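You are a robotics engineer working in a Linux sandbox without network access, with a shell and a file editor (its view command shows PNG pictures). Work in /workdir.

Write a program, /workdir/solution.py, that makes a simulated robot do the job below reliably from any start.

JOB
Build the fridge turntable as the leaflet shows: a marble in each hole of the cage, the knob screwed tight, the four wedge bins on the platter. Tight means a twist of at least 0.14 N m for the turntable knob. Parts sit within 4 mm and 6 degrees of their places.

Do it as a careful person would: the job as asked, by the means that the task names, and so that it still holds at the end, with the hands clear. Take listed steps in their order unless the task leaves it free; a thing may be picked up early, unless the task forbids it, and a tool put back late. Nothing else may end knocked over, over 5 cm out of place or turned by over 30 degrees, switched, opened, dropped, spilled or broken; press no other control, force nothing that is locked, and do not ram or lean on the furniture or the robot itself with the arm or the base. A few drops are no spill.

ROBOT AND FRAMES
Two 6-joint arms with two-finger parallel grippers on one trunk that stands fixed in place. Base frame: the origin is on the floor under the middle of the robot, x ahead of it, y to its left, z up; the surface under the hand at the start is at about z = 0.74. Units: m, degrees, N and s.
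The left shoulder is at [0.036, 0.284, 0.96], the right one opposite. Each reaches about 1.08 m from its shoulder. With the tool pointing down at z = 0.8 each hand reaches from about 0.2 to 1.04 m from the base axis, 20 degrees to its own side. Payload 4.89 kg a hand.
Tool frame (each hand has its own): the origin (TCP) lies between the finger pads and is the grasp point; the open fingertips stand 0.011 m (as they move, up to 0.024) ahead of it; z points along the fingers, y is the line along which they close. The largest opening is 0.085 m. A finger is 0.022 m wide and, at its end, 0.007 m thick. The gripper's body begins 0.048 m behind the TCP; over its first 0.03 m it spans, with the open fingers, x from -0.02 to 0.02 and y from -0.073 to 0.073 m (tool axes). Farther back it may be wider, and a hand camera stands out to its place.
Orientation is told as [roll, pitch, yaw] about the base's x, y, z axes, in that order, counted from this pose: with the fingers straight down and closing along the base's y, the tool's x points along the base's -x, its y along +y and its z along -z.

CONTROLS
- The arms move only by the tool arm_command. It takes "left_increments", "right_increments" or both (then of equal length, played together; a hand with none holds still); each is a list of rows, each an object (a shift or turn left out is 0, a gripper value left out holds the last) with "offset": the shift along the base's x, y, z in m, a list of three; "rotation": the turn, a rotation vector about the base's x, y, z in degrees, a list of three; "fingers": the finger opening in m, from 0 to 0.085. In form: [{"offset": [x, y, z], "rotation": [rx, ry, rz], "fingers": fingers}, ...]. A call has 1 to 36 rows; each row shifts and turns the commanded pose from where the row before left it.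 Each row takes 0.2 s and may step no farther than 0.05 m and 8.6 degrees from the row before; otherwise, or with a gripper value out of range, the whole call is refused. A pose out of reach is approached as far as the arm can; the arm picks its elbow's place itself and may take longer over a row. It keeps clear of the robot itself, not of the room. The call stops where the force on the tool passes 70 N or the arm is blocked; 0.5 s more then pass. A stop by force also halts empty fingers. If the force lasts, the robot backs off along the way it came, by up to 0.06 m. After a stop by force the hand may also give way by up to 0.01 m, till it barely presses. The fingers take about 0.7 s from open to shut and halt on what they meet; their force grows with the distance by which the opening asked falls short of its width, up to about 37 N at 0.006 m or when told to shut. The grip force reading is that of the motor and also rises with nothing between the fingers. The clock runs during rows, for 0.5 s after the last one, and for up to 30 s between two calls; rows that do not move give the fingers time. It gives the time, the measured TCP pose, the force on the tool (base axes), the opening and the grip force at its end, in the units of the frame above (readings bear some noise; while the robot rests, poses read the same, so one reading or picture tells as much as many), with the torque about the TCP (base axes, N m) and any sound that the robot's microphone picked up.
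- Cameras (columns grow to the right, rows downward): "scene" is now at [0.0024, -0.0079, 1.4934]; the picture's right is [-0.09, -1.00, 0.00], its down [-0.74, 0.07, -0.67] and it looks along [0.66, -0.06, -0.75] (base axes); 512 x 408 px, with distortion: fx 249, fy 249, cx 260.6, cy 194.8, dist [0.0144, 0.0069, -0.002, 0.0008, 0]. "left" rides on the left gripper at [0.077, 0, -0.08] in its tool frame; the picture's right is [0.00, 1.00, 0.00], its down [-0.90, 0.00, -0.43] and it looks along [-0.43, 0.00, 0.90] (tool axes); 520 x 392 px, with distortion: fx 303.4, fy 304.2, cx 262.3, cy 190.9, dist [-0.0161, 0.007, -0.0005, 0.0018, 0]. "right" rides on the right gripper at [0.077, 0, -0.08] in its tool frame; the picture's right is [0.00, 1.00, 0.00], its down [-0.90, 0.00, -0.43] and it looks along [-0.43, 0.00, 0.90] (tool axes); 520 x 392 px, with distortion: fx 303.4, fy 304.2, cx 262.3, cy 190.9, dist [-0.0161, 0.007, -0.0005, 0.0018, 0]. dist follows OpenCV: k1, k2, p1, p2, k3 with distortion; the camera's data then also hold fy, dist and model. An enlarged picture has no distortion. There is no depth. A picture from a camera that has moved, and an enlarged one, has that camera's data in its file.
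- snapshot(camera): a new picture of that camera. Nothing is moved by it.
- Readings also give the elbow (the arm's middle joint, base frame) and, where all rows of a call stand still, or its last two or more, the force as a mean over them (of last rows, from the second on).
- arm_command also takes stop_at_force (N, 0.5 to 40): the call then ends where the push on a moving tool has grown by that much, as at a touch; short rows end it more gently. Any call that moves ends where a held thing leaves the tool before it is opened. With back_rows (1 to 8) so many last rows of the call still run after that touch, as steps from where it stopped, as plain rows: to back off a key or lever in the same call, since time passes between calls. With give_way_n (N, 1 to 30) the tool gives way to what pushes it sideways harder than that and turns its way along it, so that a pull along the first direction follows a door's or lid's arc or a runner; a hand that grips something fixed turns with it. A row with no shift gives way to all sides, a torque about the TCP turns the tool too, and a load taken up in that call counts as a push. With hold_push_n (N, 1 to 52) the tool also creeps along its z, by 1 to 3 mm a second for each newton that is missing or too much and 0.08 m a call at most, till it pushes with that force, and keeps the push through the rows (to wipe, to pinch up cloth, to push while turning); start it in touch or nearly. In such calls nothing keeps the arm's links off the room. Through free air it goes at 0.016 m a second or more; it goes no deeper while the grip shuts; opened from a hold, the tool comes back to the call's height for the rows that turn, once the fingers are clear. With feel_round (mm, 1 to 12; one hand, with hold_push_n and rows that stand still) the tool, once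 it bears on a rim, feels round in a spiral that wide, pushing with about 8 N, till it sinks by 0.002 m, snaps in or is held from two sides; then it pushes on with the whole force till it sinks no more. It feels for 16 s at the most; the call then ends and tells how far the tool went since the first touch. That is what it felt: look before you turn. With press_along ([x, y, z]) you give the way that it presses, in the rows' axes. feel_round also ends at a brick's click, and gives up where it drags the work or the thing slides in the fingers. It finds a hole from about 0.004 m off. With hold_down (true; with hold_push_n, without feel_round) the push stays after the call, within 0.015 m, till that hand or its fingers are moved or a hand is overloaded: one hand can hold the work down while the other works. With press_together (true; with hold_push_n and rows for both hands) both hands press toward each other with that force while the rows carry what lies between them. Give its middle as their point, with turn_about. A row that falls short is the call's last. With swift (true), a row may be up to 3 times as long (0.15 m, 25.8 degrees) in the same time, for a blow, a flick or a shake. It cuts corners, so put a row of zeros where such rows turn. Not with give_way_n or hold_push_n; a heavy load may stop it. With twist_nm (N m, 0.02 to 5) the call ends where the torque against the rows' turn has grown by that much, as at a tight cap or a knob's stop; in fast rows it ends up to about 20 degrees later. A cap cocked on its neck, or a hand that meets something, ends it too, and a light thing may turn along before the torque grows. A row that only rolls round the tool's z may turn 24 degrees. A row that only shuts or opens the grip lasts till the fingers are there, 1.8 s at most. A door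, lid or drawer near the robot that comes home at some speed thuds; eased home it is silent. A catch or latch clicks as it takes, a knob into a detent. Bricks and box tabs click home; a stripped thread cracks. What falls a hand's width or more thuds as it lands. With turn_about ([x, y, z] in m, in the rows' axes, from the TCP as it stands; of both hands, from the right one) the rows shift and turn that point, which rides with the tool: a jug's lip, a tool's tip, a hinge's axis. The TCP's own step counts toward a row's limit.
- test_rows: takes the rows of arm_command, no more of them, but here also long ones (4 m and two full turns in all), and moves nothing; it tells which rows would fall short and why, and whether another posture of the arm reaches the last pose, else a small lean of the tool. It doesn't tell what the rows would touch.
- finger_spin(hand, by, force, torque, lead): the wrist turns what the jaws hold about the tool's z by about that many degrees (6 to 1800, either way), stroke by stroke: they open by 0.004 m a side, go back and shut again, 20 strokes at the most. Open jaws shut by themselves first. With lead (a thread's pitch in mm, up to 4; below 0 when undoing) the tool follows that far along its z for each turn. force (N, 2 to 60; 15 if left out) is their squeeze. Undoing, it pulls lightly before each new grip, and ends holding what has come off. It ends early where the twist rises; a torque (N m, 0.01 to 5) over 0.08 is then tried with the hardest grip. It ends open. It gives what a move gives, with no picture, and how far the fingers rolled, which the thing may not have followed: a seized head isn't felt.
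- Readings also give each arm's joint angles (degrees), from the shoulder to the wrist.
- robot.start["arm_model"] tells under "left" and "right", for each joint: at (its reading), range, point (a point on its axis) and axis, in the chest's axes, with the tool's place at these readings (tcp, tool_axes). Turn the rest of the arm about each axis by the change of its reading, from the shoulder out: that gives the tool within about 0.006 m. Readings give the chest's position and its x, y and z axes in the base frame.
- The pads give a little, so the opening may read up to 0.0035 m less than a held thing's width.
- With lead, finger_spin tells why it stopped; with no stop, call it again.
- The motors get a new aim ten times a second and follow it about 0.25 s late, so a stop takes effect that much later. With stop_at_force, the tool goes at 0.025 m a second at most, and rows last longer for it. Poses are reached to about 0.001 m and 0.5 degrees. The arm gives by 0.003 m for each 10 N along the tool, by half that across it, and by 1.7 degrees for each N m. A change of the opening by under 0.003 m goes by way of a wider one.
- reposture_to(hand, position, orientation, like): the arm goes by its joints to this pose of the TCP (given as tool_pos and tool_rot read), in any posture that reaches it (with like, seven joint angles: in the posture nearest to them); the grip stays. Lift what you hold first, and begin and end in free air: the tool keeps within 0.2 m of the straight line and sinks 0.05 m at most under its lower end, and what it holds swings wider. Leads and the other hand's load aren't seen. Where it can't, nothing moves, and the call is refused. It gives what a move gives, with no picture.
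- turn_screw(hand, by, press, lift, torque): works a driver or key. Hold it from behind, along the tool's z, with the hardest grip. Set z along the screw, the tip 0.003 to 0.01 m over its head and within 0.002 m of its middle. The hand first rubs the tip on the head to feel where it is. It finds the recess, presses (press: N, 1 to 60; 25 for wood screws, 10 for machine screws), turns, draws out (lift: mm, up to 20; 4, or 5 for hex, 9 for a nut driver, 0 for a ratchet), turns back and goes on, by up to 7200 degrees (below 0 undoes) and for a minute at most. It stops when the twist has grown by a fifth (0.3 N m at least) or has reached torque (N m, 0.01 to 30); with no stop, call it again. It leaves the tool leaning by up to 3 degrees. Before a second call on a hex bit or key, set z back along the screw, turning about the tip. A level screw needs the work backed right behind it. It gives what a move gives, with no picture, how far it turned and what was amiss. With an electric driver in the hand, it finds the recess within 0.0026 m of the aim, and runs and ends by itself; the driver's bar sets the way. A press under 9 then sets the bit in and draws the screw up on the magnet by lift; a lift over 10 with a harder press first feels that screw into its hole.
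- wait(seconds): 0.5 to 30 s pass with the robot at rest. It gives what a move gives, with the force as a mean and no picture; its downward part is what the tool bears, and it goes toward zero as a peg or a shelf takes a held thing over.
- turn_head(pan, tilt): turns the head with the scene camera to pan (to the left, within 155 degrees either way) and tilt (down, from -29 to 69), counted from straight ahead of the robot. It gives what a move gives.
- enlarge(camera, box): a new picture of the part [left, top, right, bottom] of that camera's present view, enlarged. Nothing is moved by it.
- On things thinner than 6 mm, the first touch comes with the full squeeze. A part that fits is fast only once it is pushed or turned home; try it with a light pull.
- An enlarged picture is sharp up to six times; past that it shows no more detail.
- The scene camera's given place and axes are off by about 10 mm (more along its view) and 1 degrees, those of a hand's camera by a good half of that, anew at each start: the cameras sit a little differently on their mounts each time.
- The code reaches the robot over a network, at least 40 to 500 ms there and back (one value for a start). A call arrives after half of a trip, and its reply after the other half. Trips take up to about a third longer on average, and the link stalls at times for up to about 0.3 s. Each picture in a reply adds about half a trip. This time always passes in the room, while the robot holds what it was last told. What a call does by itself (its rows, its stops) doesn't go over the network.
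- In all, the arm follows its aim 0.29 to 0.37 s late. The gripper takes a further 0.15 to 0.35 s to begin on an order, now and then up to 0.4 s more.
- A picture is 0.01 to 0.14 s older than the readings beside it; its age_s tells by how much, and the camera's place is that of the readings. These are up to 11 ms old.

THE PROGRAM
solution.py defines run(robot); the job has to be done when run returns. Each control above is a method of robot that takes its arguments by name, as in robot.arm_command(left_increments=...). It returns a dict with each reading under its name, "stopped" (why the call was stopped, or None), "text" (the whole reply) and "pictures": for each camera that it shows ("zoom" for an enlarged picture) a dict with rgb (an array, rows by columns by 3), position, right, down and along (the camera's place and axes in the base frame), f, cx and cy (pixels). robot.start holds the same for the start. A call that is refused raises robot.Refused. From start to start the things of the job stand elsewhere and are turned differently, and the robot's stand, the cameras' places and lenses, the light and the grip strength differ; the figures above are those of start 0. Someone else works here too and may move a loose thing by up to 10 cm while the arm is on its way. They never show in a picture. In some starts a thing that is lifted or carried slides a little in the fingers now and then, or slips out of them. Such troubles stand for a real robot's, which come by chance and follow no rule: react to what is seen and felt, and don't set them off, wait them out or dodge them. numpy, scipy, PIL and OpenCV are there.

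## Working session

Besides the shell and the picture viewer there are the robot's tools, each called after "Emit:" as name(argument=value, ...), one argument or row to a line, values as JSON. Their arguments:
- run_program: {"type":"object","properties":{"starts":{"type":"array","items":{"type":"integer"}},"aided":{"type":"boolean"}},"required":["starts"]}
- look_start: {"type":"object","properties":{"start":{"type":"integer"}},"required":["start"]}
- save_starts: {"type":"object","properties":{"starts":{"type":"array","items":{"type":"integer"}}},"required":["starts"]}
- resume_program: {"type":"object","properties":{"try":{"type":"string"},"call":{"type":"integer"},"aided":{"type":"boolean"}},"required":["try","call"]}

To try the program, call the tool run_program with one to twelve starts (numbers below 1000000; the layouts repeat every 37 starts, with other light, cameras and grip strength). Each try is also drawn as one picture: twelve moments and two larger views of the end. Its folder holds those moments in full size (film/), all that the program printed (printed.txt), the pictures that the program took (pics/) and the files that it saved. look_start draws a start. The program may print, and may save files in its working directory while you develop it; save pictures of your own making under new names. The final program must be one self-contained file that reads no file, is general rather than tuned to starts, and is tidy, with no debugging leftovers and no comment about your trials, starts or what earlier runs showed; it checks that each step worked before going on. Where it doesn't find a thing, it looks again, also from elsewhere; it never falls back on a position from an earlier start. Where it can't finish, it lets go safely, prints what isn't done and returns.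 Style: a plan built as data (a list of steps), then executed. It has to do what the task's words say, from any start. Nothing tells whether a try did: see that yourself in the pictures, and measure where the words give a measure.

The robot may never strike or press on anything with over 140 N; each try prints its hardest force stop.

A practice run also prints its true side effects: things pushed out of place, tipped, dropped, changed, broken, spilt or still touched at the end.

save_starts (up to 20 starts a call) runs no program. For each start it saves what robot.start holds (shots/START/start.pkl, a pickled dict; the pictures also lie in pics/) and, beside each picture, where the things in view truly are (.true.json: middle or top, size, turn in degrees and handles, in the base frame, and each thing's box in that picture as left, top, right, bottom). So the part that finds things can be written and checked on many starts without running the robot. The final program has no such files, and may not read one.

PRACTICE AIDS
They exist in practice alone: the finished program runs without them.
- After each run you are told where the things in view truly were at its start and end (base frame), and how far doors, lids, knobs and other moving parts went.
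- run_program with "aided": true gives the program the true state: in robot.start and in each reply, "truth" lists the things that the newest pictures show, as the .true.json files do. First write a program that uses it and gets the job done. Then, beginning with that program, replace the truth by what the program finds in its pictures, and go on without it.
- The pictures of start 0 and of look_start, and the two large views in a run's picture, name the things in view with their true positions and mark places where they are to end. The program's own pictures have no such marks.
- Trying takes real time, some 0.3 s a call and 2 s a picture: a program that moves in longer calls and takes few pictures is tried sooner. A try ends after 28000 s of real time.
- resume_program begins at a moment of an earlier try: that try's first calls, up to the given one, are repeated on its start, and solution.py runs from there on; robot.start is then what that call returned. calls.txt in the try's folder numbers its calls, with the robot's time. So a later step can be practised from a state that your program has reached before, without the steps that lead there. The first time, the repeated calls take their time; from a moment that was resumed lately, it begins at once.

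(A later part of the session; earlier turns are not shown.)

```bash
cd /workdir && cat src/50_bench.py
```

```text
# ---------------------------------------------------------------------------------- the bench

LOOSE_KINDS = ("base", "cage", "platter", "bin", "knob", "spacer", "marble")
CUBE = np.array(list(itertools.product((-1, 1), repeat=3)), float)
CALIBRATION_VIEWS = [(0, -25, 0.28), (75, 25, 0.28), (145, 0, 0.33), (0, 25, 0.30), (-75, 0, 0.28),
                     (-145, 20, 0.30)]
SIDE_VIEWS = [(-100, -25), (0, -25), (100, -25)]


class Bench:
    """What the robot knows of the table, how it looks at it and how it gets about over it."""

    def __init__(self, robot):
        self.robot = robot
        self.arms = [Arm(robot, "left"), Arm(robot, "right")]
        self.busy = self.arms[0]
        self.table = NOMINAL_TABLE
        self.table_map = None
        self.table_tones = {}
        self.head_error = np.zeros(6)
        self.things = []

    def loose(self, name):
        return [thing for thing in self.things if thing.kind == name and not thing.fitted]

    def fitted(self, name):
        return [thing for thing in self.things if thing.kind == name and thing.fitted]

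    def assembly(self):
        return [thing for thing in self.things if thing.fitted]

    def without(self, *things):
        return [thing for thing in self.things if thing not in things]

    def other(self, arm):
        return self.arms[arm is self.arms[0]]

    def on_table(self, point, margin):
        (left, top), (right, bottom) = ((point[:2] + [[-margin], [margin]] - MAP_CORNER) / MAP_CELL).astype(int).clip(0)
        return self.table_map[top:bottom + 1, left:right + 1].all()

    # ---- pictures

    def view(self, arm, around=None):
        """A picture from a hand's camera: all of it, or enlarged around some points."""
        if around is None:
            picture = self.robot.snapshot(camera=arm.name)["pictures"][arm.name]
        else:
            whole = View(self.robot.start["pictures"][arm.name])
            whole.pose = arm.pose @ arm.camera
            picture = self.enlarged(arm.name, whole, around)
        view = View(picture, arm.mount_error, self.table_tones[arm.name])
        margin = 0.008 if arm.mount_error is None else 0.0007
        for box in hand_boxes(arm.opening)[:8]:
            view.hide(apply(arm.pose, np.array(list(itertools.product(*box))) + margin * CUBE))
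        return view

    def enlarged(self, camera, whole, points):
        pixels = np.clip(whole.project(points), 0, whole.size)
        zoom = max(np.linalg.norm(points.mean(axis=0) - whole.eye) / whole.lens[0, 0] / FINEST_PIXEL, 1)
        half = np.maximum(np.ptp(pixels, axis=0), np.array(whole.size) / zoom) / 2
        middle = np.clip((pixels.min(axis=0) + pixels.max(axis=0)) / 2, half, whole.size - half)
        box = [int(value) for value in np.r_[middle - half, middle + half]]
        return self.robot.enlarge(camera=camera, box=box)["pictures"]["zoom"]

    def close_up(self, arm, thing, margin=0.012):
        corners = apply(thing.pose, KINDS[thing.kind].solids[0])
        return self.view(arm, (corners[:, None] + margin * CUBE).reshape(-1, 3))

    def learn_table(self, whole):
        """Finds the table's outline, and its colour in each camera."""
        def commonest_tone(view, region):
            seen = region & (view.from_above(view.clear, self.table) > 0.99)
            tones = view.from_above(view.tone, self.table)[seen]
            tone = np.median(tones, axis=0)
            for radius in (0.15, 0.1, 0.06, 0.06):
                tone = np.median(tones[np.linalg.norm((tones - tone)[:, :2], axis=1) < radius], axis=0)
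            return tone

        y, x = np.mgrid[:MAP_SIZE[1], :MAP_SIZE[0]] * MAP_CELL + MAP_CORNER[::-1, None, None]
        whole.table_tone = commonest_tone(whole, (x > 0.4) & (x < 0.9) & (np.abs(y) < 0.5))
        wood = ndimage.binary_opening(whole.from_above(whole.colours["table"], self.table) > 0.5, iterations=3)
        labels = ndimage.label(wood)[0]
        top = (labels == np.bincount(labels[wood]).argmax()).astype(np.uint8)
        cv2.fillConvexPoly(top, cv2.convexHull(cv2.findNonZero(top)), 1)
        self.table_map = cv2.erode(top, np.ones((11, 11), np.uint8)) > 0
        self.table_tones["scene"] = whole.table_tone
        for arm in self.arms:
            self.table_tones[arm.name] = commonest_tone(View(self.robot.start["pictures"][arm.name]),
                                                        self.table_map)

    # ---- finding things

    def take_in(self, views):
        """Brings the list of loose things up to date from views that share one standpoint."""
        eye = views[0].eye

        def in_sight(thing, margin):
            kind = KINDS[thing.kind]
            rim = apply(thing.pose, kind.solids[0] + margin * unit(kind.solids[0] - kind.middle))
            return np.any([view.sees(rim) for view in views], axis=0).mean()

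        for name in LOOSE_KINDS:
            wanted = KINDS[name].count - len(self.fitted(name))
            screens = [thing for thing in self.things if thing.fitted or thing.kind == "leaflet"]
            found = [thing for thing in (spot(views, name, self.table, self.table_map) if wanted else [])
                     if in_sight(thing, 0.0) > 0.75 and not hidden(eye, thing.middle[None], screens)[0]][:wanted]
            for old in self.loose(name):
                replaced = len(found) == wanted or any(apart(old.middle, new.middle) < 0.03 for new in found)
                if replaced or (in_sight(old, 0.025) == 1 and not hidden(eye, old.middle[None], self.without(old))[0]):
                    self.things.remove(old)
            self.things += found

    def survey(self):
        """Looks the whole table over with the head camera, the arms out of the way."""
        for arm in self.arms:
            self.park(arm)
        whole = View(self.robot.snapshot(camera="scene")["pictures"]["scene"], self.head_error)
        if self.table_map is None:
            self.learn_table(whole)
        views = []
        for x, y in itertools.product((0.5, 0.88), (-0.46, 0.0, 0.46)):
            patch = oblong(0.5, 0.6) + (x, y, self.table)
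            view = View(self.enlarged("scene", whole, patch), self.head_error, self.table_tones["scene"])
            for arm in self.arms:
                inward = turn(z=arm.heading(arm.pose[:3, 3]))[:3, 1] * arm.sideways
                view.hide(np.vstack([arm.root + 0.09 * CUBE, arm.root + inward + 0.08 * CUBE]))
            views.append(view)
        for name in ("leaflet", "board"):
            found = spot(views, name, self.table, self.table_map)[:1]
            if found:
                self.things = self.without(*self.loose(name)) + found
        self.take_in(views)
        return views

    def align_head(self, view, pairs):
        """Corrects the head camera's mounting from pairs of where it saw a thing and where that truly is."""
        seen, true = (np.array(points) for points in zip(*pairs))
        pixels = view.project(seen)
        usual = np.array([0.01, 0.01, 0.015, 1.0, 1.0, 1.0])

        def misses(shares):
            view.pose = view.told_pose @ nudge(shares * usual)
            return np.r_[(view.project(true) - pixels).ravel(), shares]

        self.head_error = least_squares(misses, np.zeros(6), loss="soft_l1").x * usual

    def searches(self):
        """Looks at the table again and again, with the head and then the hands; gives each look's views."""
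        yield self.survey()
        looks = [(part.origin - apply(turn(z=yaw), (0.1, 0, 0.02)), yaw, -25)
                 for part in self.fitted("platter") for yaw in (145, 72, 0, -72, -145)]
        looks += [(np.array([x, y, self.table]), 0, 8) for x in (0.9, 0.68, 0.45) for y in (-0.45, -0.15, 0.15, 0.45)]
        for point, yaw, pitch in looks:
            arm = self.nearest_arm(point)
            with suppress(Setback):
                self.look_at(arm, point, 0.36, yaw - arm.heading(point), pitch)
                views = [self.view(arm)]
                self.take_in(views)
                yield views

    def find(self, name):
        """The loose things of a kind; searches anew where none is known."""
        if not self.loose(name) and not any(self.loose(name) for _ in self.searches()):
            raise Setback(f"no loose {name} is to be seen")
        return self.loose(name)

    def find_fallen(self, name):
        """A part that has fallen awkwardly, if there is one; looks first where one was last."""
        focus = self.busy.focus
        thing = self.locate(name, focus)
        searches = self.searches()
        while not thing and len(self.loose(name) + self.fitted(name)) < KINDS[name].count:
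            views = next(searches, None)
            if not views:
                break
            points = patches(views, name, self.things, self.table, self.table_map)
            for point in sorted(points, key=lambda point: apart(point, focus))[:2]:
                thing = thing or self.locate(name, point)
        return thing

    def locate(self, name, point):
        """Looks from several sides for a part near a point that does not stand on the table as it should."""
        kind, arm = KINDS[name], self.nearest_arm(point)
        self.look_at(arm, np.r_[point[:2], min(point[2], self.table + 0.03)], 0.36, pitch=16)
        view = self.view(arm)
        self.take_in([view])
        standing = [thing for thing in self.loose(name) if apart(thing.middle, point) > 0.2 or self.measure(arm, thing)]
        self.things = self.without(*self.loose(name)) + standing
        known = self.things if kind.count > 1 else self.without(*standing)
        points = [other for other in patches([view], name, known, self.table, self.table_map)
                  if apart(other, point) < 0.14]
        if not points:
            return None
        point = min(points, key=lambda other: apart(other, point))
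        while hidden(view.eye, point[None], known)[0] and point[2] < self.table + 0.05:
            point = point + 0.01 * unit(view.eye - point)
        around = point + (kind.size + 0.025) * CUBE * (1, 1, 0.5)
        views = [self.view(arm, around)]
        for yaw, pitch in SIDE_VIEWS:
            self.look_at(arm, point, 0.28 + kind.size, yaw, pitch)
            views.append(self.view(arm, np.vstack([around, around + 0.06 * UP])))
        pose, share = fit_silhouette(views, name, known, point)
        if name == "bin":
            pose = max(pose, pose @ BIN_FLIP, key=lambda pose: opening_score(views, pose))
        thing = Thing(name, pose, fallen=True)
        if share < 0.4 or tilt_of(pose) < 15 and any(np.linalg.norm(thing.middle - other.middle) < 0.003
                                                     for other in standing):
            return None
        self.things = known + [thing]
        return thing

    def inspect(self, arm, thing):
        """Looks closely where a loose thing was, and gives the nearest of its kind, measured."""
        name = thing.kind
        for _ in range(3):
            expected = thing.middle
            self.busy, arm.focus = arm, expected
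            self.look_at(arm, expected, 0.27 + max(KINDS[name].size - 0.07, 0) * 2)
            view = self.view(arm)
            self.things = self.without(thing)
            self.take_in([view])
            for board in self.loose("board"):
                if apart(board.middle, expected) < 0.13:
                    pose, share = fit(view, board, (0.015, 0.015, 0, 0, 0, 8))
                    board.pose = pose if share > 0.6 else board.pose
            near = [other for other in self.loose(name) if apart(other.middle, expected) < 0.14]
            if not near:
                break
            thing = min(near, key=lambda other: apart(other.middle, expected))
            if apart(thing.middle, expected) < 0.035:
                if not (self.triangulate if name == "marble" else self.measure)(arm, thing):
                    raise Setback(f"the {name} does not lie as expected")
                return thing
        raise Setback(f"the {name} is no longer where it was seen")

    def measure(self, arm, thing):
        """Makes the pose of a loose thing in view exact. Tells whether it is there."""
        name = thing.kind
        spin = min(KINDS[name].period / 2, 45) if name != "bin" else 10
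        depth = 0.02 if arm.mount_error is None else 0.0005 if name == "bin" else 0
        view = self.close_up(arm, thing)
        pose, share = fit(view, thing, (0.01, 0.01, depth, 0, 0, spin), rows=thing.edges_seen(view.eye, self.things))
        if share < (0.4 if name == "marble" else 0.55):
            return False
        thing.pose = pose
        return True

    def triangulate(self, arm, marble):
        """Measures a marble from two sides, as it may lie on something. Tells whether it is there."""
        sides = [arm.aim @ shift(y=y) for y in (0.07, -0.07)]
        aside = max(sides, key=lambda pose: clearance(apply(pose, hand_points(WIDE_OPEN)), self.things)
                    + arm.reaches(pose, self.things) - 0.01 * arm.posture(pose)[0])
        weights, middles = [], []
        for standpoint in (None, aside):
            if standpoint is not None:
                self.travel(arm, standpoint)
                arm.rest()
            view = self.close_up(arm, marble, 0.02)
            sight = unit(view.eye - marble.middle)
            marble.pose, share = fit(view, marble, (0.008, 0.008, 0.03, 0, 0, 0),
                                     shift(*marble.middle) @ turn(*swing(UP, sight)),
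                                     marble.edges_seen(view.eye, self.things))
            if share < 0.5:
                return False
            weights.append(np.eye(3) - 0.998 * np.outer(sight, sight))
            middles.append(weights[-1] @ marble.middle)
        x, y, z = np.linalg.solve(sum(weights), sum(middles))
        marble.pose = shift(x, y, max(z, self.table + MARBLE_RADIUS))
        return True

    def calibrate(self, arm, cage):
        """Finds how a hand camera sits on its mount by viewing the cage from all sides."""
        views, poses = [], []
        for yaw, pitch, distance in CALIBRATION_VIEWS:
            try:
                self.look_at(arm, cage.middle, distance, yaw, pitch)
            except Setback:
                continue
            view = self.close_up(arm, cage, 0.02)
            for found in spot([view], "cage", cage.origin[2])[:1]:
                found.pose = fit(view, found, (0.006, 0.006, 0.02, 0, 0, 23))[0]
                pose, share = fit(view, found, (0.002, 0.002, 0.004, 2, 2, 2))
                if share > 0.7:
                    views.append(view)
                    poses.append(pose)
        if len(views) < 4:
            raise Setback("the cage was not seen from enough sides")
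        error, pose, share = solve_mount(views, poses)
        if share < 0.7:
            raise Setback("the views of the cage do not agree")
        cage.pose = pose
        arm.mount_error = error
        arm.camera = arm.camera @ nudge(error)

    # ---- getting about

    def nearest_arm(self, point):
        """The arm that has it easiest; one that is at work, and one whose camera is calibrated, is preferred."""
        return min(self.arms, key=lambda arm: apart(arm.root, point) + 0.03 * self.parked(arm)
                   + 0.2 * (arm.mount_error is None))

    @staticmethod
    def parked(arm):
        return np.linalg.norm(arm.pose[:3, 3] - arm.home[:3, 3]) < 0.02

    def park(self, arm):
        if not self.parked(arm):
            arm.move(*self.route(arm, arm.home))

    def leg(self, arm, start, goal, body):
        """The two poses, raised till the straight line between them clears everything; None if none does."""
        for height in np.arange(0.036 if arm.load else BIN_HEIGHT + 0.012, 0.32, 0.012):
            ends = [shift(z=max(self.table + height - apply(pose, body)[:, 2].min(), 0)) @ pose
                    for pose in (start, goal)]
            if all(clearance(apply(pose, body), self.things, 0.012) > 0.011
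                   and clearance(arm.posture(pose)[2][:3], self.things, 0.08) > 0.075 for pose in arm.stations(*ends)):
                return ends
        return None

    def risk(self, arm, way):
        """What a slip on this way could cost: more with the height, and most over other things."""
        total = 0.0
        for start, goal in zip([arm.aim] + way, way):
            for pose in arm.stations(start, goal):
                load = apply(pose, arm.load.body)
                cluttered = clearance(load * (1, 1, 0) + (self.table + 0.005) * UP, self.things) < 0.008
                total += (load[:, 2].min() - self.table + 0.02) * (1 + 4 * cluttered)
        return total

    def route(self, arm, goal, opening=None):
        """Waypoints to a goal: up, across and down. A load goes low and over bare table as far as it can."""
        body = hand_points(max(arm.opening, opening or 0.0))
        courses = [[arm.aim, goal]]
        if arm.load:
            body = np.vstack([body, arm.load.body])
            at, sideways = arm.line(arm.aim, goal)[0], unit(np.cross((goal - arm.aim)[:3, 3], UP))
            for share, offset in itertools.product((0.3, 0.55, 0.8, 1.0), (0, -0.06, 0.06, -0.13, 0.13, -0.2, 0.2)):
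                via = shift(*offset * sideways) @ at(share)
                via[2, 3] = min(arm.aim[2, 3], goal[2, 3])
                if arm.reaches(via, spare=2.0) and self.on_table(via[:3, 3], 0.08):
                    courses.append([arm.aim, via, goal])
        ways = []
        for course in courses:
            legs = [self.leg(arm, start, end, body) for start, end in zip(course, course[1:])]
            if all(legs):
                ways.append([*itertools.chain(*legs), goal])
        if not ways:
            raise Setback(f"the {arm.name} arm has no clear way")
        return min(ways, key=lambda way: self.risk(arm, way)) if arm.load else ways[0]

    def travel(self, arm, goal, opening=None):
        self.park(self.other(arm))
        arm.move(*self.route(arm, goal, opening), step=0.025 if arm.load else 0.045, fingers=opening)

    def look_at(self, arm, point, distance, yaw=0, pitch=8):
        """Brings the hand camera to view a point, as nearly from the wished-for side as it can."""
        if arm.load:
            raise Setback(f"the {arm.name} hand is not free")
        sight = arm.camera[:3, :3] @ unit(np.array([0.0, -0.17, 1.0]))
        screens = [thing for thing in self.things if thing.distance(point) > 0.005]
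        best = None
        changes = itertools.product(range(-180, 180, 30), (8, 0, -10, -20, -30, -40, -50))
        for more_yaw, more_pitch in sorted(changes, key=lambda change: abs(change[0]) + 5 * abs(change[1])):
            pose = (shift(*point) @ attitude(arm.heading(point) + yaw + more_yaw, max(pitch + more_pitch, -45))
                    @ shift(*(-distance * sight - arm.camera[:3, 3])))
            body = apply(pose, hand_points(WIDE_OPEN))
            if (arm.reaches(pose, self.things) and body[:, 2].min() > self.table + 0.075
                    and clearance(body, self.things) > 0.025):
                blocked = hidden((pose @ arm.camera)[:3, 3], point[None], screens)[0]
                if best is None or not blocked:
                    best = pose
                if not blocked:
                    break
        if best is None:
            raise Setback(f"the {arm.name} camera cannot get a view")
        self.travel(arm, best, WIDE_OPEN)
        arm.rest()
```

```bash
cd /workdir && cat src/60_job.py src/90_plan.py
```

```text
# ---------------------------------------------------------------------------------- handling

# For round parts: the height of the pads' lowest corner and of their contact, and the pitches allowed.
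ANY_PITCH = (0, -12, 12, -24, 24, -35, 35, -45, 45)
ROUND_GRIPS = {"cage": (0.0085, 0.0135, (35, -35)), "marble": (-0.007, 0.0, ANY_PITCH),
               "platter": (0.026, 0.040, ANY_PITCH[:7]), "spacer": (0.002, 0.007, ANY_PITCH),
               "knob": (0.011, 0.022, ANY_PITCH)}
STEEP_PITCH = (-58, 58)
STEEPEST_LEAN = 62
# The turns about its own axis in which a part can lie on its side.
LYING_YAWS = {"knob": range(0, 360, 30), "spacer": range(0, 360, 30), "bin": (0, 270)}
HOVER = 0.035
OVERLOOKS = [(0, 16), (60, 8), (-60, 8), (0, 0)]
SIDESTEPS = 0.0017 * np.array([(0, 0), (1, -1), (-1, 1), (1, 1), (-1, -1)])
TIGHT = 0.22    # N m, with a margin over the 0.14 asked for


def pinch(width, contact_height, pitch):
    """The tool pose, relative to a contact point, that keeps the pads' lowest corner that far below it."""
    sine, cosine = abs(np.sin(np.radians(pitch))), np.cos(np.radians(pitch))
    even = min(contact_height / (sine + cosine), PAD_HALF_WIDTH)
    from_side = np.interp(abs(pitch), (0, 35), (PAD_HALF_WIDTH, even))
    from_tip = (contact_height - from_side * sine) / cosine
    return attitude(0, pitch) @ shift(x=np.sign(pitch) * (PAD_HALF_WIDTH - from_side),
                                      z=from_tip - fingertip(width))


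def usual_sites(thing):
    """Where a part is pinched: frames with y along the pinch, the pads' depth below them, widths and costs."""
    width = KINDS[thing.kind].width
    if thing.kind != "bin":
        lowest, contact, _ = ROUND_GRIPS[thing.kind]
        return [(thing.pose @ shift(z=contact) @ turn(z=yaw), contact - lowest, width, 0.0)
                for yaw in range(0, 360, 12)]
    wall = BIN_INSET + BIN_WALL / 2
    walls = [(turn(z=angle - 90) @ shift(y=BIN_RADIUS - BIN_WALL / 2), abs(angle - 45) / 20) for angle in (45, 30, 60)]
    walls += [(shift(0.058, wall), 2.0), (shift(wall, 0.058) @ turn(z=90), 2.0)]
    return [(thing.pose @ site @ shift(z=BIN_HEIGHT - 0.011) @ turn(z=yaw), 0.015, width, cost)
            for site, cost in walls for yaw in (0, 180)]


def makeshift_sites(thing):
    """Further sites on a fallen part: near its top, wherever two of its sides nearly face each other."""
    planes = ConvexHull(thing.body).equations

    def way_out(frame, direction):
        slopes = planes[:, :3] @ frame[:3, :3] @ direction
        nearness = -slopes / (planes @ frame[:, 3])
        return 1 / nearness.max(), slopes[nearness.argmax()]

    along_axis = turn(z=bearing(thing.pose[:3, 2]) - 90) @ turn(x=90 - tilt_of(thing.pose))
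    frames = [turn(z=yaw) for yaw in range(0, 360, 12)] + [along_axis, along_axis @ turn(z=180)]
    for frame, aside, under_top in itertools.product(frames, (0, -0.33, 0.33), (0.016, 0.009, 0.0015)):
        site = shift(*thing.middle) @ frame @ shift(x=aside * KINDS[thing.kind].size)
        site = site @ shift(z=max(way_out(site, UP)[0] - under_top, 0))
        (left, right), squareness = zip(way_out(site, (0, 1, 0)), way_out(site, (0, -1, 0)))
        if min(squareness) > 0.86 and 0.01 < left + right < 0.074:
            depth = min(site[2, 3] - thing.body[:, 2].min() - 0.002, under_top, 0.011)
            yield (site @ shift(y=(left - right) / 2), depth, left + right,
                   60 * (1 - min(squareness)) + 6 * abs(aside) + 1 + 0.015 / under_top)


def grips(thing):
    """The ways to take hold of a thing: tool poses, each with the width held and a cost."""
    sites = usual_sites(thing)
    pitches = ROUND_GRIPS[thing.kind][2] if thing.kind in ROUND_GRIPS else ANY_PITCH
    if thing.fallen and thing.kind in LYING_YAWS:
        sites += makeshift_sites(thing)
        pitches += STEEP_PITCH
    for (site, depth, width, cost), pitch in itertools.product(sites, pitches):
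        yield site @ pinch(width, depth, pitch), width, cost + abs(pitch - pitches[0]) / 20


def crowding(gap):
    """The cost of a pose that leaves this little room."""
    return 8 * max(1 - gap / 0.016, 0) ** 2


@dataclass
class Grip:
    arm: Arm
    tool: np.ndarray
    width: float
    opening: float
    cost: float


class Builder(Bench):
    """Takes parts up and sets them in their places."""

    def __init__(self, robot):
        super().__init__(robot)
        self.setbacks = 0
        self.failed_grips = []
        self.twist_felt = False

    @property
    def axis(self):
        return self.fitted("base")[0].origin

    def seat(self, name):
        return shift(*self.axis[:2], self.table + SEAT[name])

    def over_seat(self, thing):
        return thing.origin[2] - self.table - SEAT[thing.kind]

    def over_table(self, tool, body):
        return apply(tool, body)[:, 2].min() - self.table

    # ---- choosing

    def best_place(self, arm, load, places, tool, width, skip=None, spare=0.0, limit=np.inf):
        """Of the (part pose, cost) places, the best for a load held so: its cost, the place and the tool pose."""
        others = self.without(skip)
        things = [thing for thing in others if not (thing.fitted and thing.kind in ("cage", "platter"))]
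        body = hand_points(round(width + 0.008, 3))
        grasp = shift(*-load.origin) if load.kind == "marble" else inverse(load.pose)
        best = None
        for place, cost in sorted(places, key=lambda entry: entry[1]):
            if cost >= limit:
                break
            goal = place @ grasp
            lean = 180 - tilt_of(goal)
            above = shift(z=max(self.table + POST_TOP + 0.02 - place[2, 3], 0.03)) @ goal
            if (lean < STEEPEST_LEAN and arm.reaches(goal, others, spare) and arm.reaches(above, spare=spare)
                    and self.over_table(goal, body) > -0.012):
                gap = clearance(apply(shift(z=0.006) @ goal, body), things)
                cost += crowding(2 * gap) + abs(arm.posture(goal)[1] - arm.posture(tool)[1]) / 150 + (lean / 55) ** 8
                if gap > 0.003 * spare and cost < limit:
                    best, limit = (cost, place, goal), cost
        return best

    def best_grip(self, arm, thing, places, lean=STEEPEST_LEAN):
        """The grip with which this arm can best take the thing to one of the places, if there is one."""
        things = [Thing("hollow platter", other.pose) if thing.fallen and other.kind == "platter" else other
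                  for other in self.without(thing)]
        neighbours = [other for other in things if other.distance(thing.middle) < 0.06 and not thing.fallen]
        options = []
        for tool, width, cost in grips(thing):
            if (180 - tilt_of(tool) > lean or not arm.reaches(tool, things) or not arm.reaches(shift(z=0.08) @ tool)
                    or clearance(apply(tool, hand_points(round(width, 3))), things, 0.002) < 0.0007):
                continue
            cost += sum(3 for failed in self.failed_grips
                        if apart(failed[:3, 3], tool[:3, 3]) < 0.02 and abs(failed[:3, 1] @ tool[:3, 1]) > 0.85)
            cost += 3 * hidden((tool @ arm.camera)[:3, 3] + HOVER * UP, thing.middle[None], neighbours)[0]
            cost += abs(arm.posture(tool)[1]) / 150
            openings = []
            for extra, penalty in ((0.016, 0.0), (0.008, 1.0)):
                opening = min(round(width + extra, 3), WIDE_OPEN)
                gap = clearance(apply(tool, hand_points(opening)), things)
                if gap > 0.0007 and self.over_table(tool, hand_points(opening)) > 0.002:
                    openings.append((cost + penalty + crowding(gap), opening))
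            options += [Grip(arm, tool, width, opening, total) for total, opening in sorted(openings)[:1]]
        best = None
        for grip in sorted(options, key=lambda grip: grip.cost)[:600 if thing.fallen else 60]:
            load = Thing(thing.kind, inverse(grip.tool) @ thing.pose)
            limit = best.cost - grip.cost - 0.2 if best else np.inf
            place = self.best_place(arm, load, places, grip.tool, grip.width, thing, 1.0, limit)
            if place:
                grip.cost += place[0]
                best = grip
        return best

    def free_places(self, name, near, skip=None):
        """Places on bare table, in easy reach, where a part can be put down."""
        kind = KINDS[name]
        things = self.without(skip)
        spots = []
        for x, y in itertools.product(np.arange(0.42, 0.85, 0.03), np.arange(-0.54, 0.55, 0.03)):
            middle = np.array([x, y, self.table + 0.004])
            room = min(clearance(middle + np.outer((0, 0.03), UP), things, 0.2) - kind.size, 0.06)
            room = min(room, apart(middle, self.axis) - 0.125 - kind.size)
            if room > 0.02 and self.on_table(middle, kind.size + 0.04):
                far = max(max(apart(middle, arm.root) for arm in self.arms) - 0.8, 0)
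                spots.append((apart(middle, near) - 5 * room + far, middle))
        stances = [(attitude(yaw) if name == "marble" else turn(z=yaw), (name == "bin") * abs(wrap(yaw - 135)) / 90)
                   for yaw in range(0, 360, 30)]
        if name == "spacer":
            stances += [(stance @ turn(x=180), awkward) for stance, awkward in stances]
        # What cannot be stood up at once is first laid on its side, best with its top to the left or right.
        stances += [(turn(z=aim) @ turn(y=-90) @ turn(z=yaw), 22 - abs(aim) / 40)
                    for yaw in LYING_YAWS.get(name, ()) for aim in (-80, 80, 0)]
        return [(shift(*(middle - apply(stance, kind.middle))[:2], self.table - apply(stance, kind.corners)[:, 2].min())
                 @ stance, cost + awkward)
                for cost, middle in sorted(spots, key=lambda entry: entry[0])[:3] for stance, awkward in stances]

    # ---- taking up and putting down

    def take(self, thing, grip):
        name, arm, tool = thing.kind, grip.arm, grip.tool
        self.busy, arm.focus = arm, thing.middle
        up = -tool[:3, 2] if thing.fallen else UP
        self.travel(arm, shift(*HOVER * up) @ tool, grip.opening)
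        self.failed_grips.append(tool)
        if not thing.fallen:
            arm.rest()
            seen = thing.middle
            if not self.measure(arm, thing) or apart(thing.middle, seen) > 0.004:
                raise Setback(f"the {name} is no longer where it was seen")
            tool = shift(*thing.middle - seen) @ tool
        arm.settle(shift(*HOVER * up) @ tool, 0.001)
        if arm.lower((arm.pose - tool)[:3, 3] @ up, step=0.003, up=up) and (arm.pose - tool)[:3, 3] @ up > 0.003:
            raise Setback(f"the fingers met something on the way to the {name}")
        arm.grip(0.0)
        doubt = 0.0 if grip.width == KINDS[name].width else 0.12 * grip.width
        if not -0.0036 - doubt < arm.opening - grip.width < 0.0025 + doubt:
            arm.grip(grip.opening)
            raise Setback(f"the fingers did not close on the {name}")
        self.failed_grips.pop()
        self.things.remove(thing)
        arm.load = Thing(name, inverse(arm.pose) @ thing.pose)

    def check_hold(self, arm):
        """Measures how the part lies in the fingers now."""
        arm.rest()
        held, tool = arm.held, arm.pose
        pads = tool @ shift(z=fingertip(arm.opening) - 0.01)
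        turns = {"marble": (0, 0, 0), "knob": (0, 10, 15)}.get(held.kind, (1, 10, 1.5))
        pose, share = fit(self.close_up(arm, held), held, (0.008, 0.001, 0.008) + turns, pads)
        if share < 0.5:
            raise Setback(f"the {held.kind} lies askew in the fingers")
        arm.load.pose = inverse(tool) @ pose

    def follow_turntable(self, arm, reach, spin):
        """Looks for the turntable, as far as it is built, within `reach` of where it was. Tells if it is there."""
        base = self.fitted("base")[0]
        view = self.close_up(arm, base, 0.03 + reach)
        screens = self.assembly() + ([arm.held] if arm.load else [])
        rows = []
        for part in self.assembly():
            if part.kind in ("base", "cage", "platter", "bin"):
                on_base = inverse(base.pose) @ part.pose
                rows.append(part.edges_seen(view.eye, screens) @ on_base[:3, :3].T + np.outer((1, 0, 0), on_base[:3, 3]))
        pose, share = fit(view, base, (reach, reach, 0, 0, 0, spin), rows=np.vstack(rows))
        if share > 0.45:
            move = pose @ inverse(base.pose)
            for part in self.assembly():
                part.pose = move @ part.pose
        return share > 0.45

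    def carry(self, arm, places, height, standoff=(0.0, 0.0, 0.0)):
        """Brings the load to hang exactly `height` over the best of places(), by way of a standoff."""
        place = None
        for checks in range(4):
            options = [(pose, 10 * np.abs(pose - place).sum() if checks else cost) for pose, cost in places()]
            choice = self.best_place(arm, arm.load, options, arm.aim, arm.opening)
            if not choice:
                raise Setback(f"the {arm.load.kind} cannot be set down as it is held")
            _, place, goal = choice
            goal = shift(z=height) @ goal
            near = shift(*place[:3, :3] @ standoff) @ goal
            change = np.abs(apply(near, CUBE * 0.05) - apply(arm.pose, CUBE * 0.05)).max()
            if checks and change < 0.012:
                arm.settle(goal)
                return
            if change > 0.03:
                self.travel(arm, near)
            else:
                arm.move(near, step=0.01)
            self.check_hold(arm)
            blind = KINDS[arm.load.kind].size > 0.05
            if not blind and not self.follow_turntable(arm, 0.004, 4):
                raise Setback("the turntable is no longer where it was seen")
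        raise Setback(f"the {arm.load.kind} does not stay put in the fingers")

    def let_go(self, arm):
        thing = arm.held
        arm.grip(min(arm.opening + 0.0095, WIDE_OPEN))
        arm.rise(0.04, step=0.008)
        return thing

    def put_down(self, arm):
        """Sets the load on a free spot of the table."""
        places = self.free_places(arm.load.kind, arm.pose[:3, 3])
        choice = self.best_place(arm, arm.load, places, arm.aim, arm.opening)
        if not choice:
            raise Setback(f"there is no free spot for the {arm.load.kind}")
        self.travel(arm, shift(z=0.03) @ choice[2])
        arm.lower(0.036, step=0.002)
        self.things.append(self.let_go(arm))
        return self.things[-1]

    def move_aside(self, thing):
        places = self.free_places(thing.kind, thing.middle, thing)
        options = [self.best_grip(arm, thing, places) for arm in self.arms if thing.fallen or arm.mount_error is not None]
        if not any(options):
            raise Setback(f"no hand can get at the {thing.kind}")
        grip = min(filter(None, options), key=lambda grip: grip.cost)
        self.take(thing, grip)
        return self.put_down(grip.arm)

    def straddle(self, part):
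< truncated lines 293-296 >
        self.travel(arm, shift(*self.axis[:2], HOVER) @ grip, width + 0.016)
        arm.rest()
        if not self.follow_turntable(arm, 0.004, 4):
            raise Setback("the turntable is no longer where it was seen")
        arm.settle(shift(*self.axis[:2]) @ grip)
        return arm

    def is_covered(self, thing):
        return (thing.kind in ("spacer", "knob") and thing.middle[2] < self.table + SEAT["platter"]
                and apart(thing.middle, self.axis) < 0.131)

    def uncover(self, thing):
        """Slides the turntable off a part that has got under the platter's edge."""
        body = np.vstack([part.body for part in self.assembly()])
        others = self.without(thing, *self.assembly())
        ways = [way for way in arc(0.045, count=24)
                if way @ (self.axis - thing.middle) > 0 and clearance(body + way, others) > 0.01]
        if not ways:
            raise Setback(f"there is no room to slide the turntable off the {thing.kind}")
        way = max(ways, key=lambda way: apart(self.axis + way, thing.middle))
        arm = self.straddle(self.fitted("platter")[0])
        self.busy, arm.focus = arm, thing.middle
        opening = arm.opening
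        arm.grip(0.0)
        arm.move(shift(*way) @ arm.aim, step=0.003, touch=25)
        arm.grip(opening)
        self.find_turntable()

    def rescue(self, name):
        """Sets a part that has fallen awkwardly upright on the table."""
        for _ in range(4):
            thing = self.find_fallen(name)
            if not thing or self.looks_seated(thing):
                return
            if self.is_covered(thing):
                self.uncover(thing)
            else:
                self.move_aside(thing)
                self.find_turntable()

    def looks_seated(self, thing):
        play, tilt = (THREAD, 15) if thing.kind == "knob" else (0.0, 4)
        return (apart(thing.origin, self.axis) < 0.005 and self.over_seat(thing) < 0.003 + play
                and tilt_of(thing.pose) < tilt)

    def ready(self, arm):
        if arm.mount_error is None:
            self.calibrate(arm, (self.fitted("cage") or self.find("cage"))[0])
        return arm

    def fetch(self, name, places, lean=STEEPEST_LEAN):
        """Takes up a loose part so that it can go to one of the places, by way of a nearer spot if need be."""
        found = sorted(self.find(name), key=lambda thing: thing.middle[1])
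        thing = found[self.setbacks // 2 % len(found)]
        arm = self.nearest_arm(thing.middle)
        for _ in range(3):
            thing = self.inspect(self.ready(arm), thing)
            if self.is_covered(thing):
                self.uncover(thing)
            grip = self.best_grip(arm, thing, places, lean)
            if grip:
                self.take(thing, grip)
                return arm
            if self.best_grip(self.other(arm), thing, places, lean):
                arm = self.other(arm)
            else:
                thing = self.move_aside(thing)
        raise Setback(f"neither hand can bring the {name} to its place")

    # ---- the steps

    def get_bearings(self):
        """Surveys the table, calibrates a hand camera on the cage and the head camera on that."""
        head = self.survey()[0]
        rough = [(thing.kind, thing.middle) for thing in self.things if thing.kind in LOOSE_KINDS]
        cage = self.find("cage")[0]
        arm = self.nearest_arm(cage.middle)
        cage = self.inspect(arm, cage)
        self.ready(arm)
        self.table = cage.origin[2]
        self.things = [thing for thing in self.things if thing.kind != "marble"]
        before = list(self.things)
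        base = self.inspect(arm, self.find("base")[0])
        exact = [cage, base] + [thing for thing in self.without(base, *before) if thing.kind != "cage"]
        pairs = []
        for thing in exact:
            alike = [middle for kind, middle in rough if kind == thing.kind and apart(middle, thing.middle) < 0.05]
            if len(alike) == 1:
                pairs.append((alike[0], thing.middle))
        if pairs:
            self.align_head(head, pairs)
        base.fitted = True
        self.survey()

    def has_bearings(self):
        return bool(self.fitted("base"))

    def ready_both(self):
        for arm in self.arms:
            self.ready(arm)

    def are_ready(self):
        return all(arm.mount_error is not None for arm in self.arms)

    def make_room(self):
        """Moves away the loose parts that would be under the platter or in the fingers' way."""
        for thing in self.crowders():
            self.move_aside(self.inspect(self.nearest_arm(thing.middle), thing))

    def crowders(self):
        return [thing for name in ("knob", "spacer", "bin") for thing in self.loose(name)
                if thing.distance(self.seat("cage")[:3, 3]) < 0.122]

    def has_room(self):
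        return not self.crowders()

    def post_places(self, name):
        return [(self.seat(name) @ turn(z=yaw), 0.0) for yaw in range(0, 360, 15)]

    def slide_on_post(self, name):
        arm = self.fetch(name, self.post_places(name))
        self.carry(arm, lambda: self.post_places(name), POST_TOP - SEAT[name] + 0.014)
        for stops in range(5):
            if not arm.lower(self.over_seat(arm.held) + 0.006, step=0.002, touch=5):
                raise Setback(f"the {name} meets no seat")
            if self.over_seat(arm.held) < 0.003:
                self.let_go(arm)
                return
            if stops:
                arm.feel_round()
        raise Setback(f"the {name} does not go down the post")

    def overlook(self, height, distance):
        """Brings a hand camera over the turntable: straight above it, or elsewhere after setbacks."""
        arm = next((arm for arm in self.arms if not self.parked(arm)), None) or self.nearest_arm(self.axis)
        yaw, pitch = OVERLOOKS[self.setbacks % len(OVERLOOKS)]
        self.look_at(self.ready(arm), np.r_[self.axis[:2], self.table + height], distance, yaw, pitch)
        return arm

    def sits(self, view, part, spin, play=0.0):
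        """Whether the part lies level in its place, at most `play` higher. Makes its pose exact."""
        large = KINDS[part.kind].size > 0.05
        rows = part.edges_seen(view.eye, self.fitted("knob") if part.kind == "bin" else [])
        part.pose = fit(view, part, (0.005, 0.005, play, 0, 0, spin), rows=rows)[0]
        free, share = fit(view, part, (0.003, 0.003, 0.006) + (3 * large,) * 3, rows=rows)
        over = Thing(part.kind, free).middle[2] - KINDS[part.kind].middle[2] - self.table - SEAT[part.kind]
        return share > 0.5 and view.colour_share(part) > 0.3 and -0.006 < over < 0.004 + play and tilt_of(free) < 4

    def is_seated(self, name, play=0.0):
        """Looks whether a part sits on the post, and notes it. Of the cage, also notes the marbles in it."""
        kind = KINDS[name]
        part = Thing(name, self.seat(name), fitted=True)
        view = self.close_up(self.overlook(SEAT[name], 0.2 + 0.8 * kind.size), part)
        if not self.sits(view, part, kind.period / 2, play):
            return False
        self.things = [thing for thing in self.things if thing.kind != name] + [part]
        if name in ("cage", "platter"):
            self.fitted("base")[0].pose = shift(*part.origin[:2], self.table)
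        if name == "cage":
            marbles = [Thing("marble", shift(*hole), fitted=True) for hole in self.holes()]
            self.things = self.without(*self.fitted("marble"))
            self.things += [marble for marble in marbles if view.colour_share(marble) > 0.4]
        return True

    def holes(self):
        return apply(self.fitted("cage")[0].pose, HOLES + MARBLE_RADIUS * UP)

    def free_holes(self):
        return [(shift(*hole + 0.005 * UP) @ attitude(bearing(self.axis - hole) + off), abs(off) / 40)
                for hole in self.holes() if all(apart(hole, other.origin) > 0.02 for other in self.fitted("marble"))
                for off in (0, -20, 20, -35, 35)]

    def set_marble(self, count):
        if len(self.fitted("marble")) >= count:
            return
        arm = self.fetch("marble", self.free_holes())
        self.carry(arm, self.free_holes, 0.025)
        fingers_room = arm.pose[2, 3] - fingertip(arm.opening) - self.table - SEAT["cage"] - 0.0085
        arm.lower(min(self.over_seat(arm.held), fingers_room), step=0.002, touch=3)
        self.let_go(arm)

    def has_marbles(self, count):
        return self.is_seated("cage") and len(self.fitted("marble")) >= count

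    def start_knob(self):
        """Sets the knob on the post's tip and turns it, without letting go, till the thread has caught."""
        arm = self.fetch("knob", self.post_places("knob"), lean=5)
        wound_back = attitude(arm.heading(self.axis) + 145) @ arm.load.pose
        self.carry(arm, lambda: [(self.seat("knob") @ turn(z=bearing(wound_back[:3, 0])), 0.0)], THREAD + 0.014)
        if not arm.lower(0.022, step=0.0007, touch=3):
            raise Setback("the knob does not meet the post")
        pivot = arm.pose[:3, :3] @ (arm.load.origin * (1, 0, 1))
        arm.command([{"rotation": [0, 0, -8]}] * 36, hold_push_n=3, twist_nm=0.15, turn_about=pivot.tolist())
        arm.aim = arm.pose
        arm.check_load()
        self.let_go(arm)

    def knob_is_on(self):
        self.things = self.without(*self.fitted("knob"))
        return self.is_seated("knob", play=THREAD)

    def tighten_knob(self):
        arm = self.straddle(self.fitted("knob")[0])
        for _ in range(6):
            arm.reading = self.robot.finger_spin(hand=arm.name, by=1800, force=20, torque=TIGHT, lead=THREAD_PITCH_MM)
            arm.aim = arm.pose
            if arm.reading["stopped"]:
                break
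        self.twist_felt = "rose to the torque" in (arm.reading["stopped"] or "")
        arm.rise(0.04)

    def knob_is_tight(self):
        return self.twist_felt and self.is_seated("knob")

    def quarters(self):
        platter = self.fitted("platter")[0].pose @ shift(z=SEAT["bin"] - SEAT["platter"])
        return [Thing("bin", platter @ turn(z=yaw), fitted=True) for yaw in (0, 90, 180, 270)]

    def free_quarters(self):
        """The places for a bin; the far ones on the right come first."""
        return [(place.pose, 1.1 + 10 * (place.middle - self.axis) @ (-1, 1, 0)) for place in self.quarters()
                if all(apart(place.middle, other.middle) > 0.04 for other in self.fitted("bin"))]

    def set_bin(self, count):
        if len(self.fitted("bin")) >= count:
            return
        arm = self.fetch("bin", self.free_quarters())
        self.carry(arm, self.free_quarters, 0.024, standoff=(0.012, 0.012, 0.012))
        above, axes = arm.pose, arm.held.pose[:3, :2]
        for sidestep in SIDESTEPS:
            arm.settle(shift(*axes @ sidestep) @ above)
            arm.lower(0.028)
            if self.over_seat(arm.held) < 0.004:
                self.let_go(arm)
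                return
            arm.rise(above[2, 3] - arm.pose[2, 3])
        raise Setback("the bin does not go down into its quarter")

    def has_bins(self, count):
        platter = self.fitted("platter")[0]
        view = self.close_up(self.overlook(0.06, 0.3), platter, 0.03)
        self.things = self.without(*self.fitted("bin"))
        bins = [place for place in self.quarters() if view.colour_share(place) > 0.3]
        self.things += [place for place in bins if self.sits(view, place, 6)]
        pose, share = fit(view, platter, (0.003, 0.003, 0, 0, 0, 6), rows=platter.edges_seen(view.eye, self.assembly()))
        if share > 0.5:
            platter.pose = pose
        return len(self.fitted("bin")) >= count

    def empty_hands(self):
        for arm in self.arms:
            if arm.load:
                self.put_down(arm)

    def withdraw(self, arm):
        """Parks an arm; what it still holds is first set down where it is."""
        if arm.load:
            arm.lower(self.over_table(arm.pose, arm.load.body) + 0.005, step=0.004)
            self.let_go(arm)
        self.park(arm)

    def find_turntable(self):
        """Searches round where the turntable was, first from afar, then closely."""
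        return (self.has_bearings() and self.follow_turntable(self.overlook(0.02, 0.42), 0.11, 25)
                and self.follow_turntable(self.overlook(0.02, 0.28), 0.006, 4))


# ---------------------------------------------------------------------------------- the plan

@dataclass
class Step:
    title: str
    do: callable
    is_done: callable
    arguments: tuple = ()
    part: str = None            # what it carries
    rests_on: "Step" = None     # an earlier step that a failed attempt may undo


MARBLE_STEPS = [Step(f"marble {n} in the cage", Builder.set_marble, Builder.has_marbles, (n,), "marble")
                for n in range(1, 9)]
KNOB_STEP = Step("knob on the thread", Builder.start_knob, Builder.knob_is_on, (), "knob")
PLAN = [
    Step("parts found", Builder.get_bearings, Builder.has_bearings),
    Step("cage on the post", Builder.slide_on_post, Builder.is_seated, ("cage",), "cage"),
    Step("both hand cameras calibrated", Builder.ready_both, Builder.are_ready),
    *MARBLE_STEPS,
    Step("room for the platter", Builder.make_room, Builder.has_room),
    Step("platter on the marbles", Builder.slide_on_post, Builder.is_seated, ("platter",), "platter", MARBLE_STEPS[-1]),
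    Step("spacer on the post", Builder.slide_on_post, Builder.is_seated, ("spacer",), "spacer"),
    KNOB_STEP,
    Step("knob screwed tight", Builder.tighten_knob, Builder.knob_is_tight, rests_on=KNOB_STEP),
    *(Step(f"bin {n} on the platter", Builder.set_bin, Builder.has_bins, (n,), "bin") for n in range(1, 5)),
]
ATTEMPTS = 5


def attempt(builder, action, *arguments):
    """Runs an action and gives its result, or None after a setback."""
    try:
        return action(builder, *arguments)
    except (Setback, builder.robot.Refused) as setback:
        print(f"  setback: {setback}")
        return None


def holds(builder, step):
    return attempt(builder, step.is_done, *step.arguments)


def carry_out(builder, step):
    for builder.setbacks in range(ATTEMPTS):
        attempt(builder, step.do, *step.arguments)
        attempt(builder, Builder.empty_hands)
        if holds(builder, step) or attempt(builder, Builder.find_turntable) and holds(builder, step):
            return True
        if step.part:
            attempt(builder, Builder.rescue, step.part)
        attempt(builder, Builder.survey)
        if step.rests_on and not holds(builder, step.rests_on) and not carry_out(builder, step.rests_on):
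            break
    return False


def run(robot):
    builder = Builder(robot)
    for index, step in enumerate(PLAN):
        if not carry_out(builder, step):
            print("Not done:", "; ".join(rest.title for rest in PLAN[index:]))
            break
        print("done:", step.title)
    for arm in builder.arms:
        attempt(builder, Builder.withdraw, arm)
```

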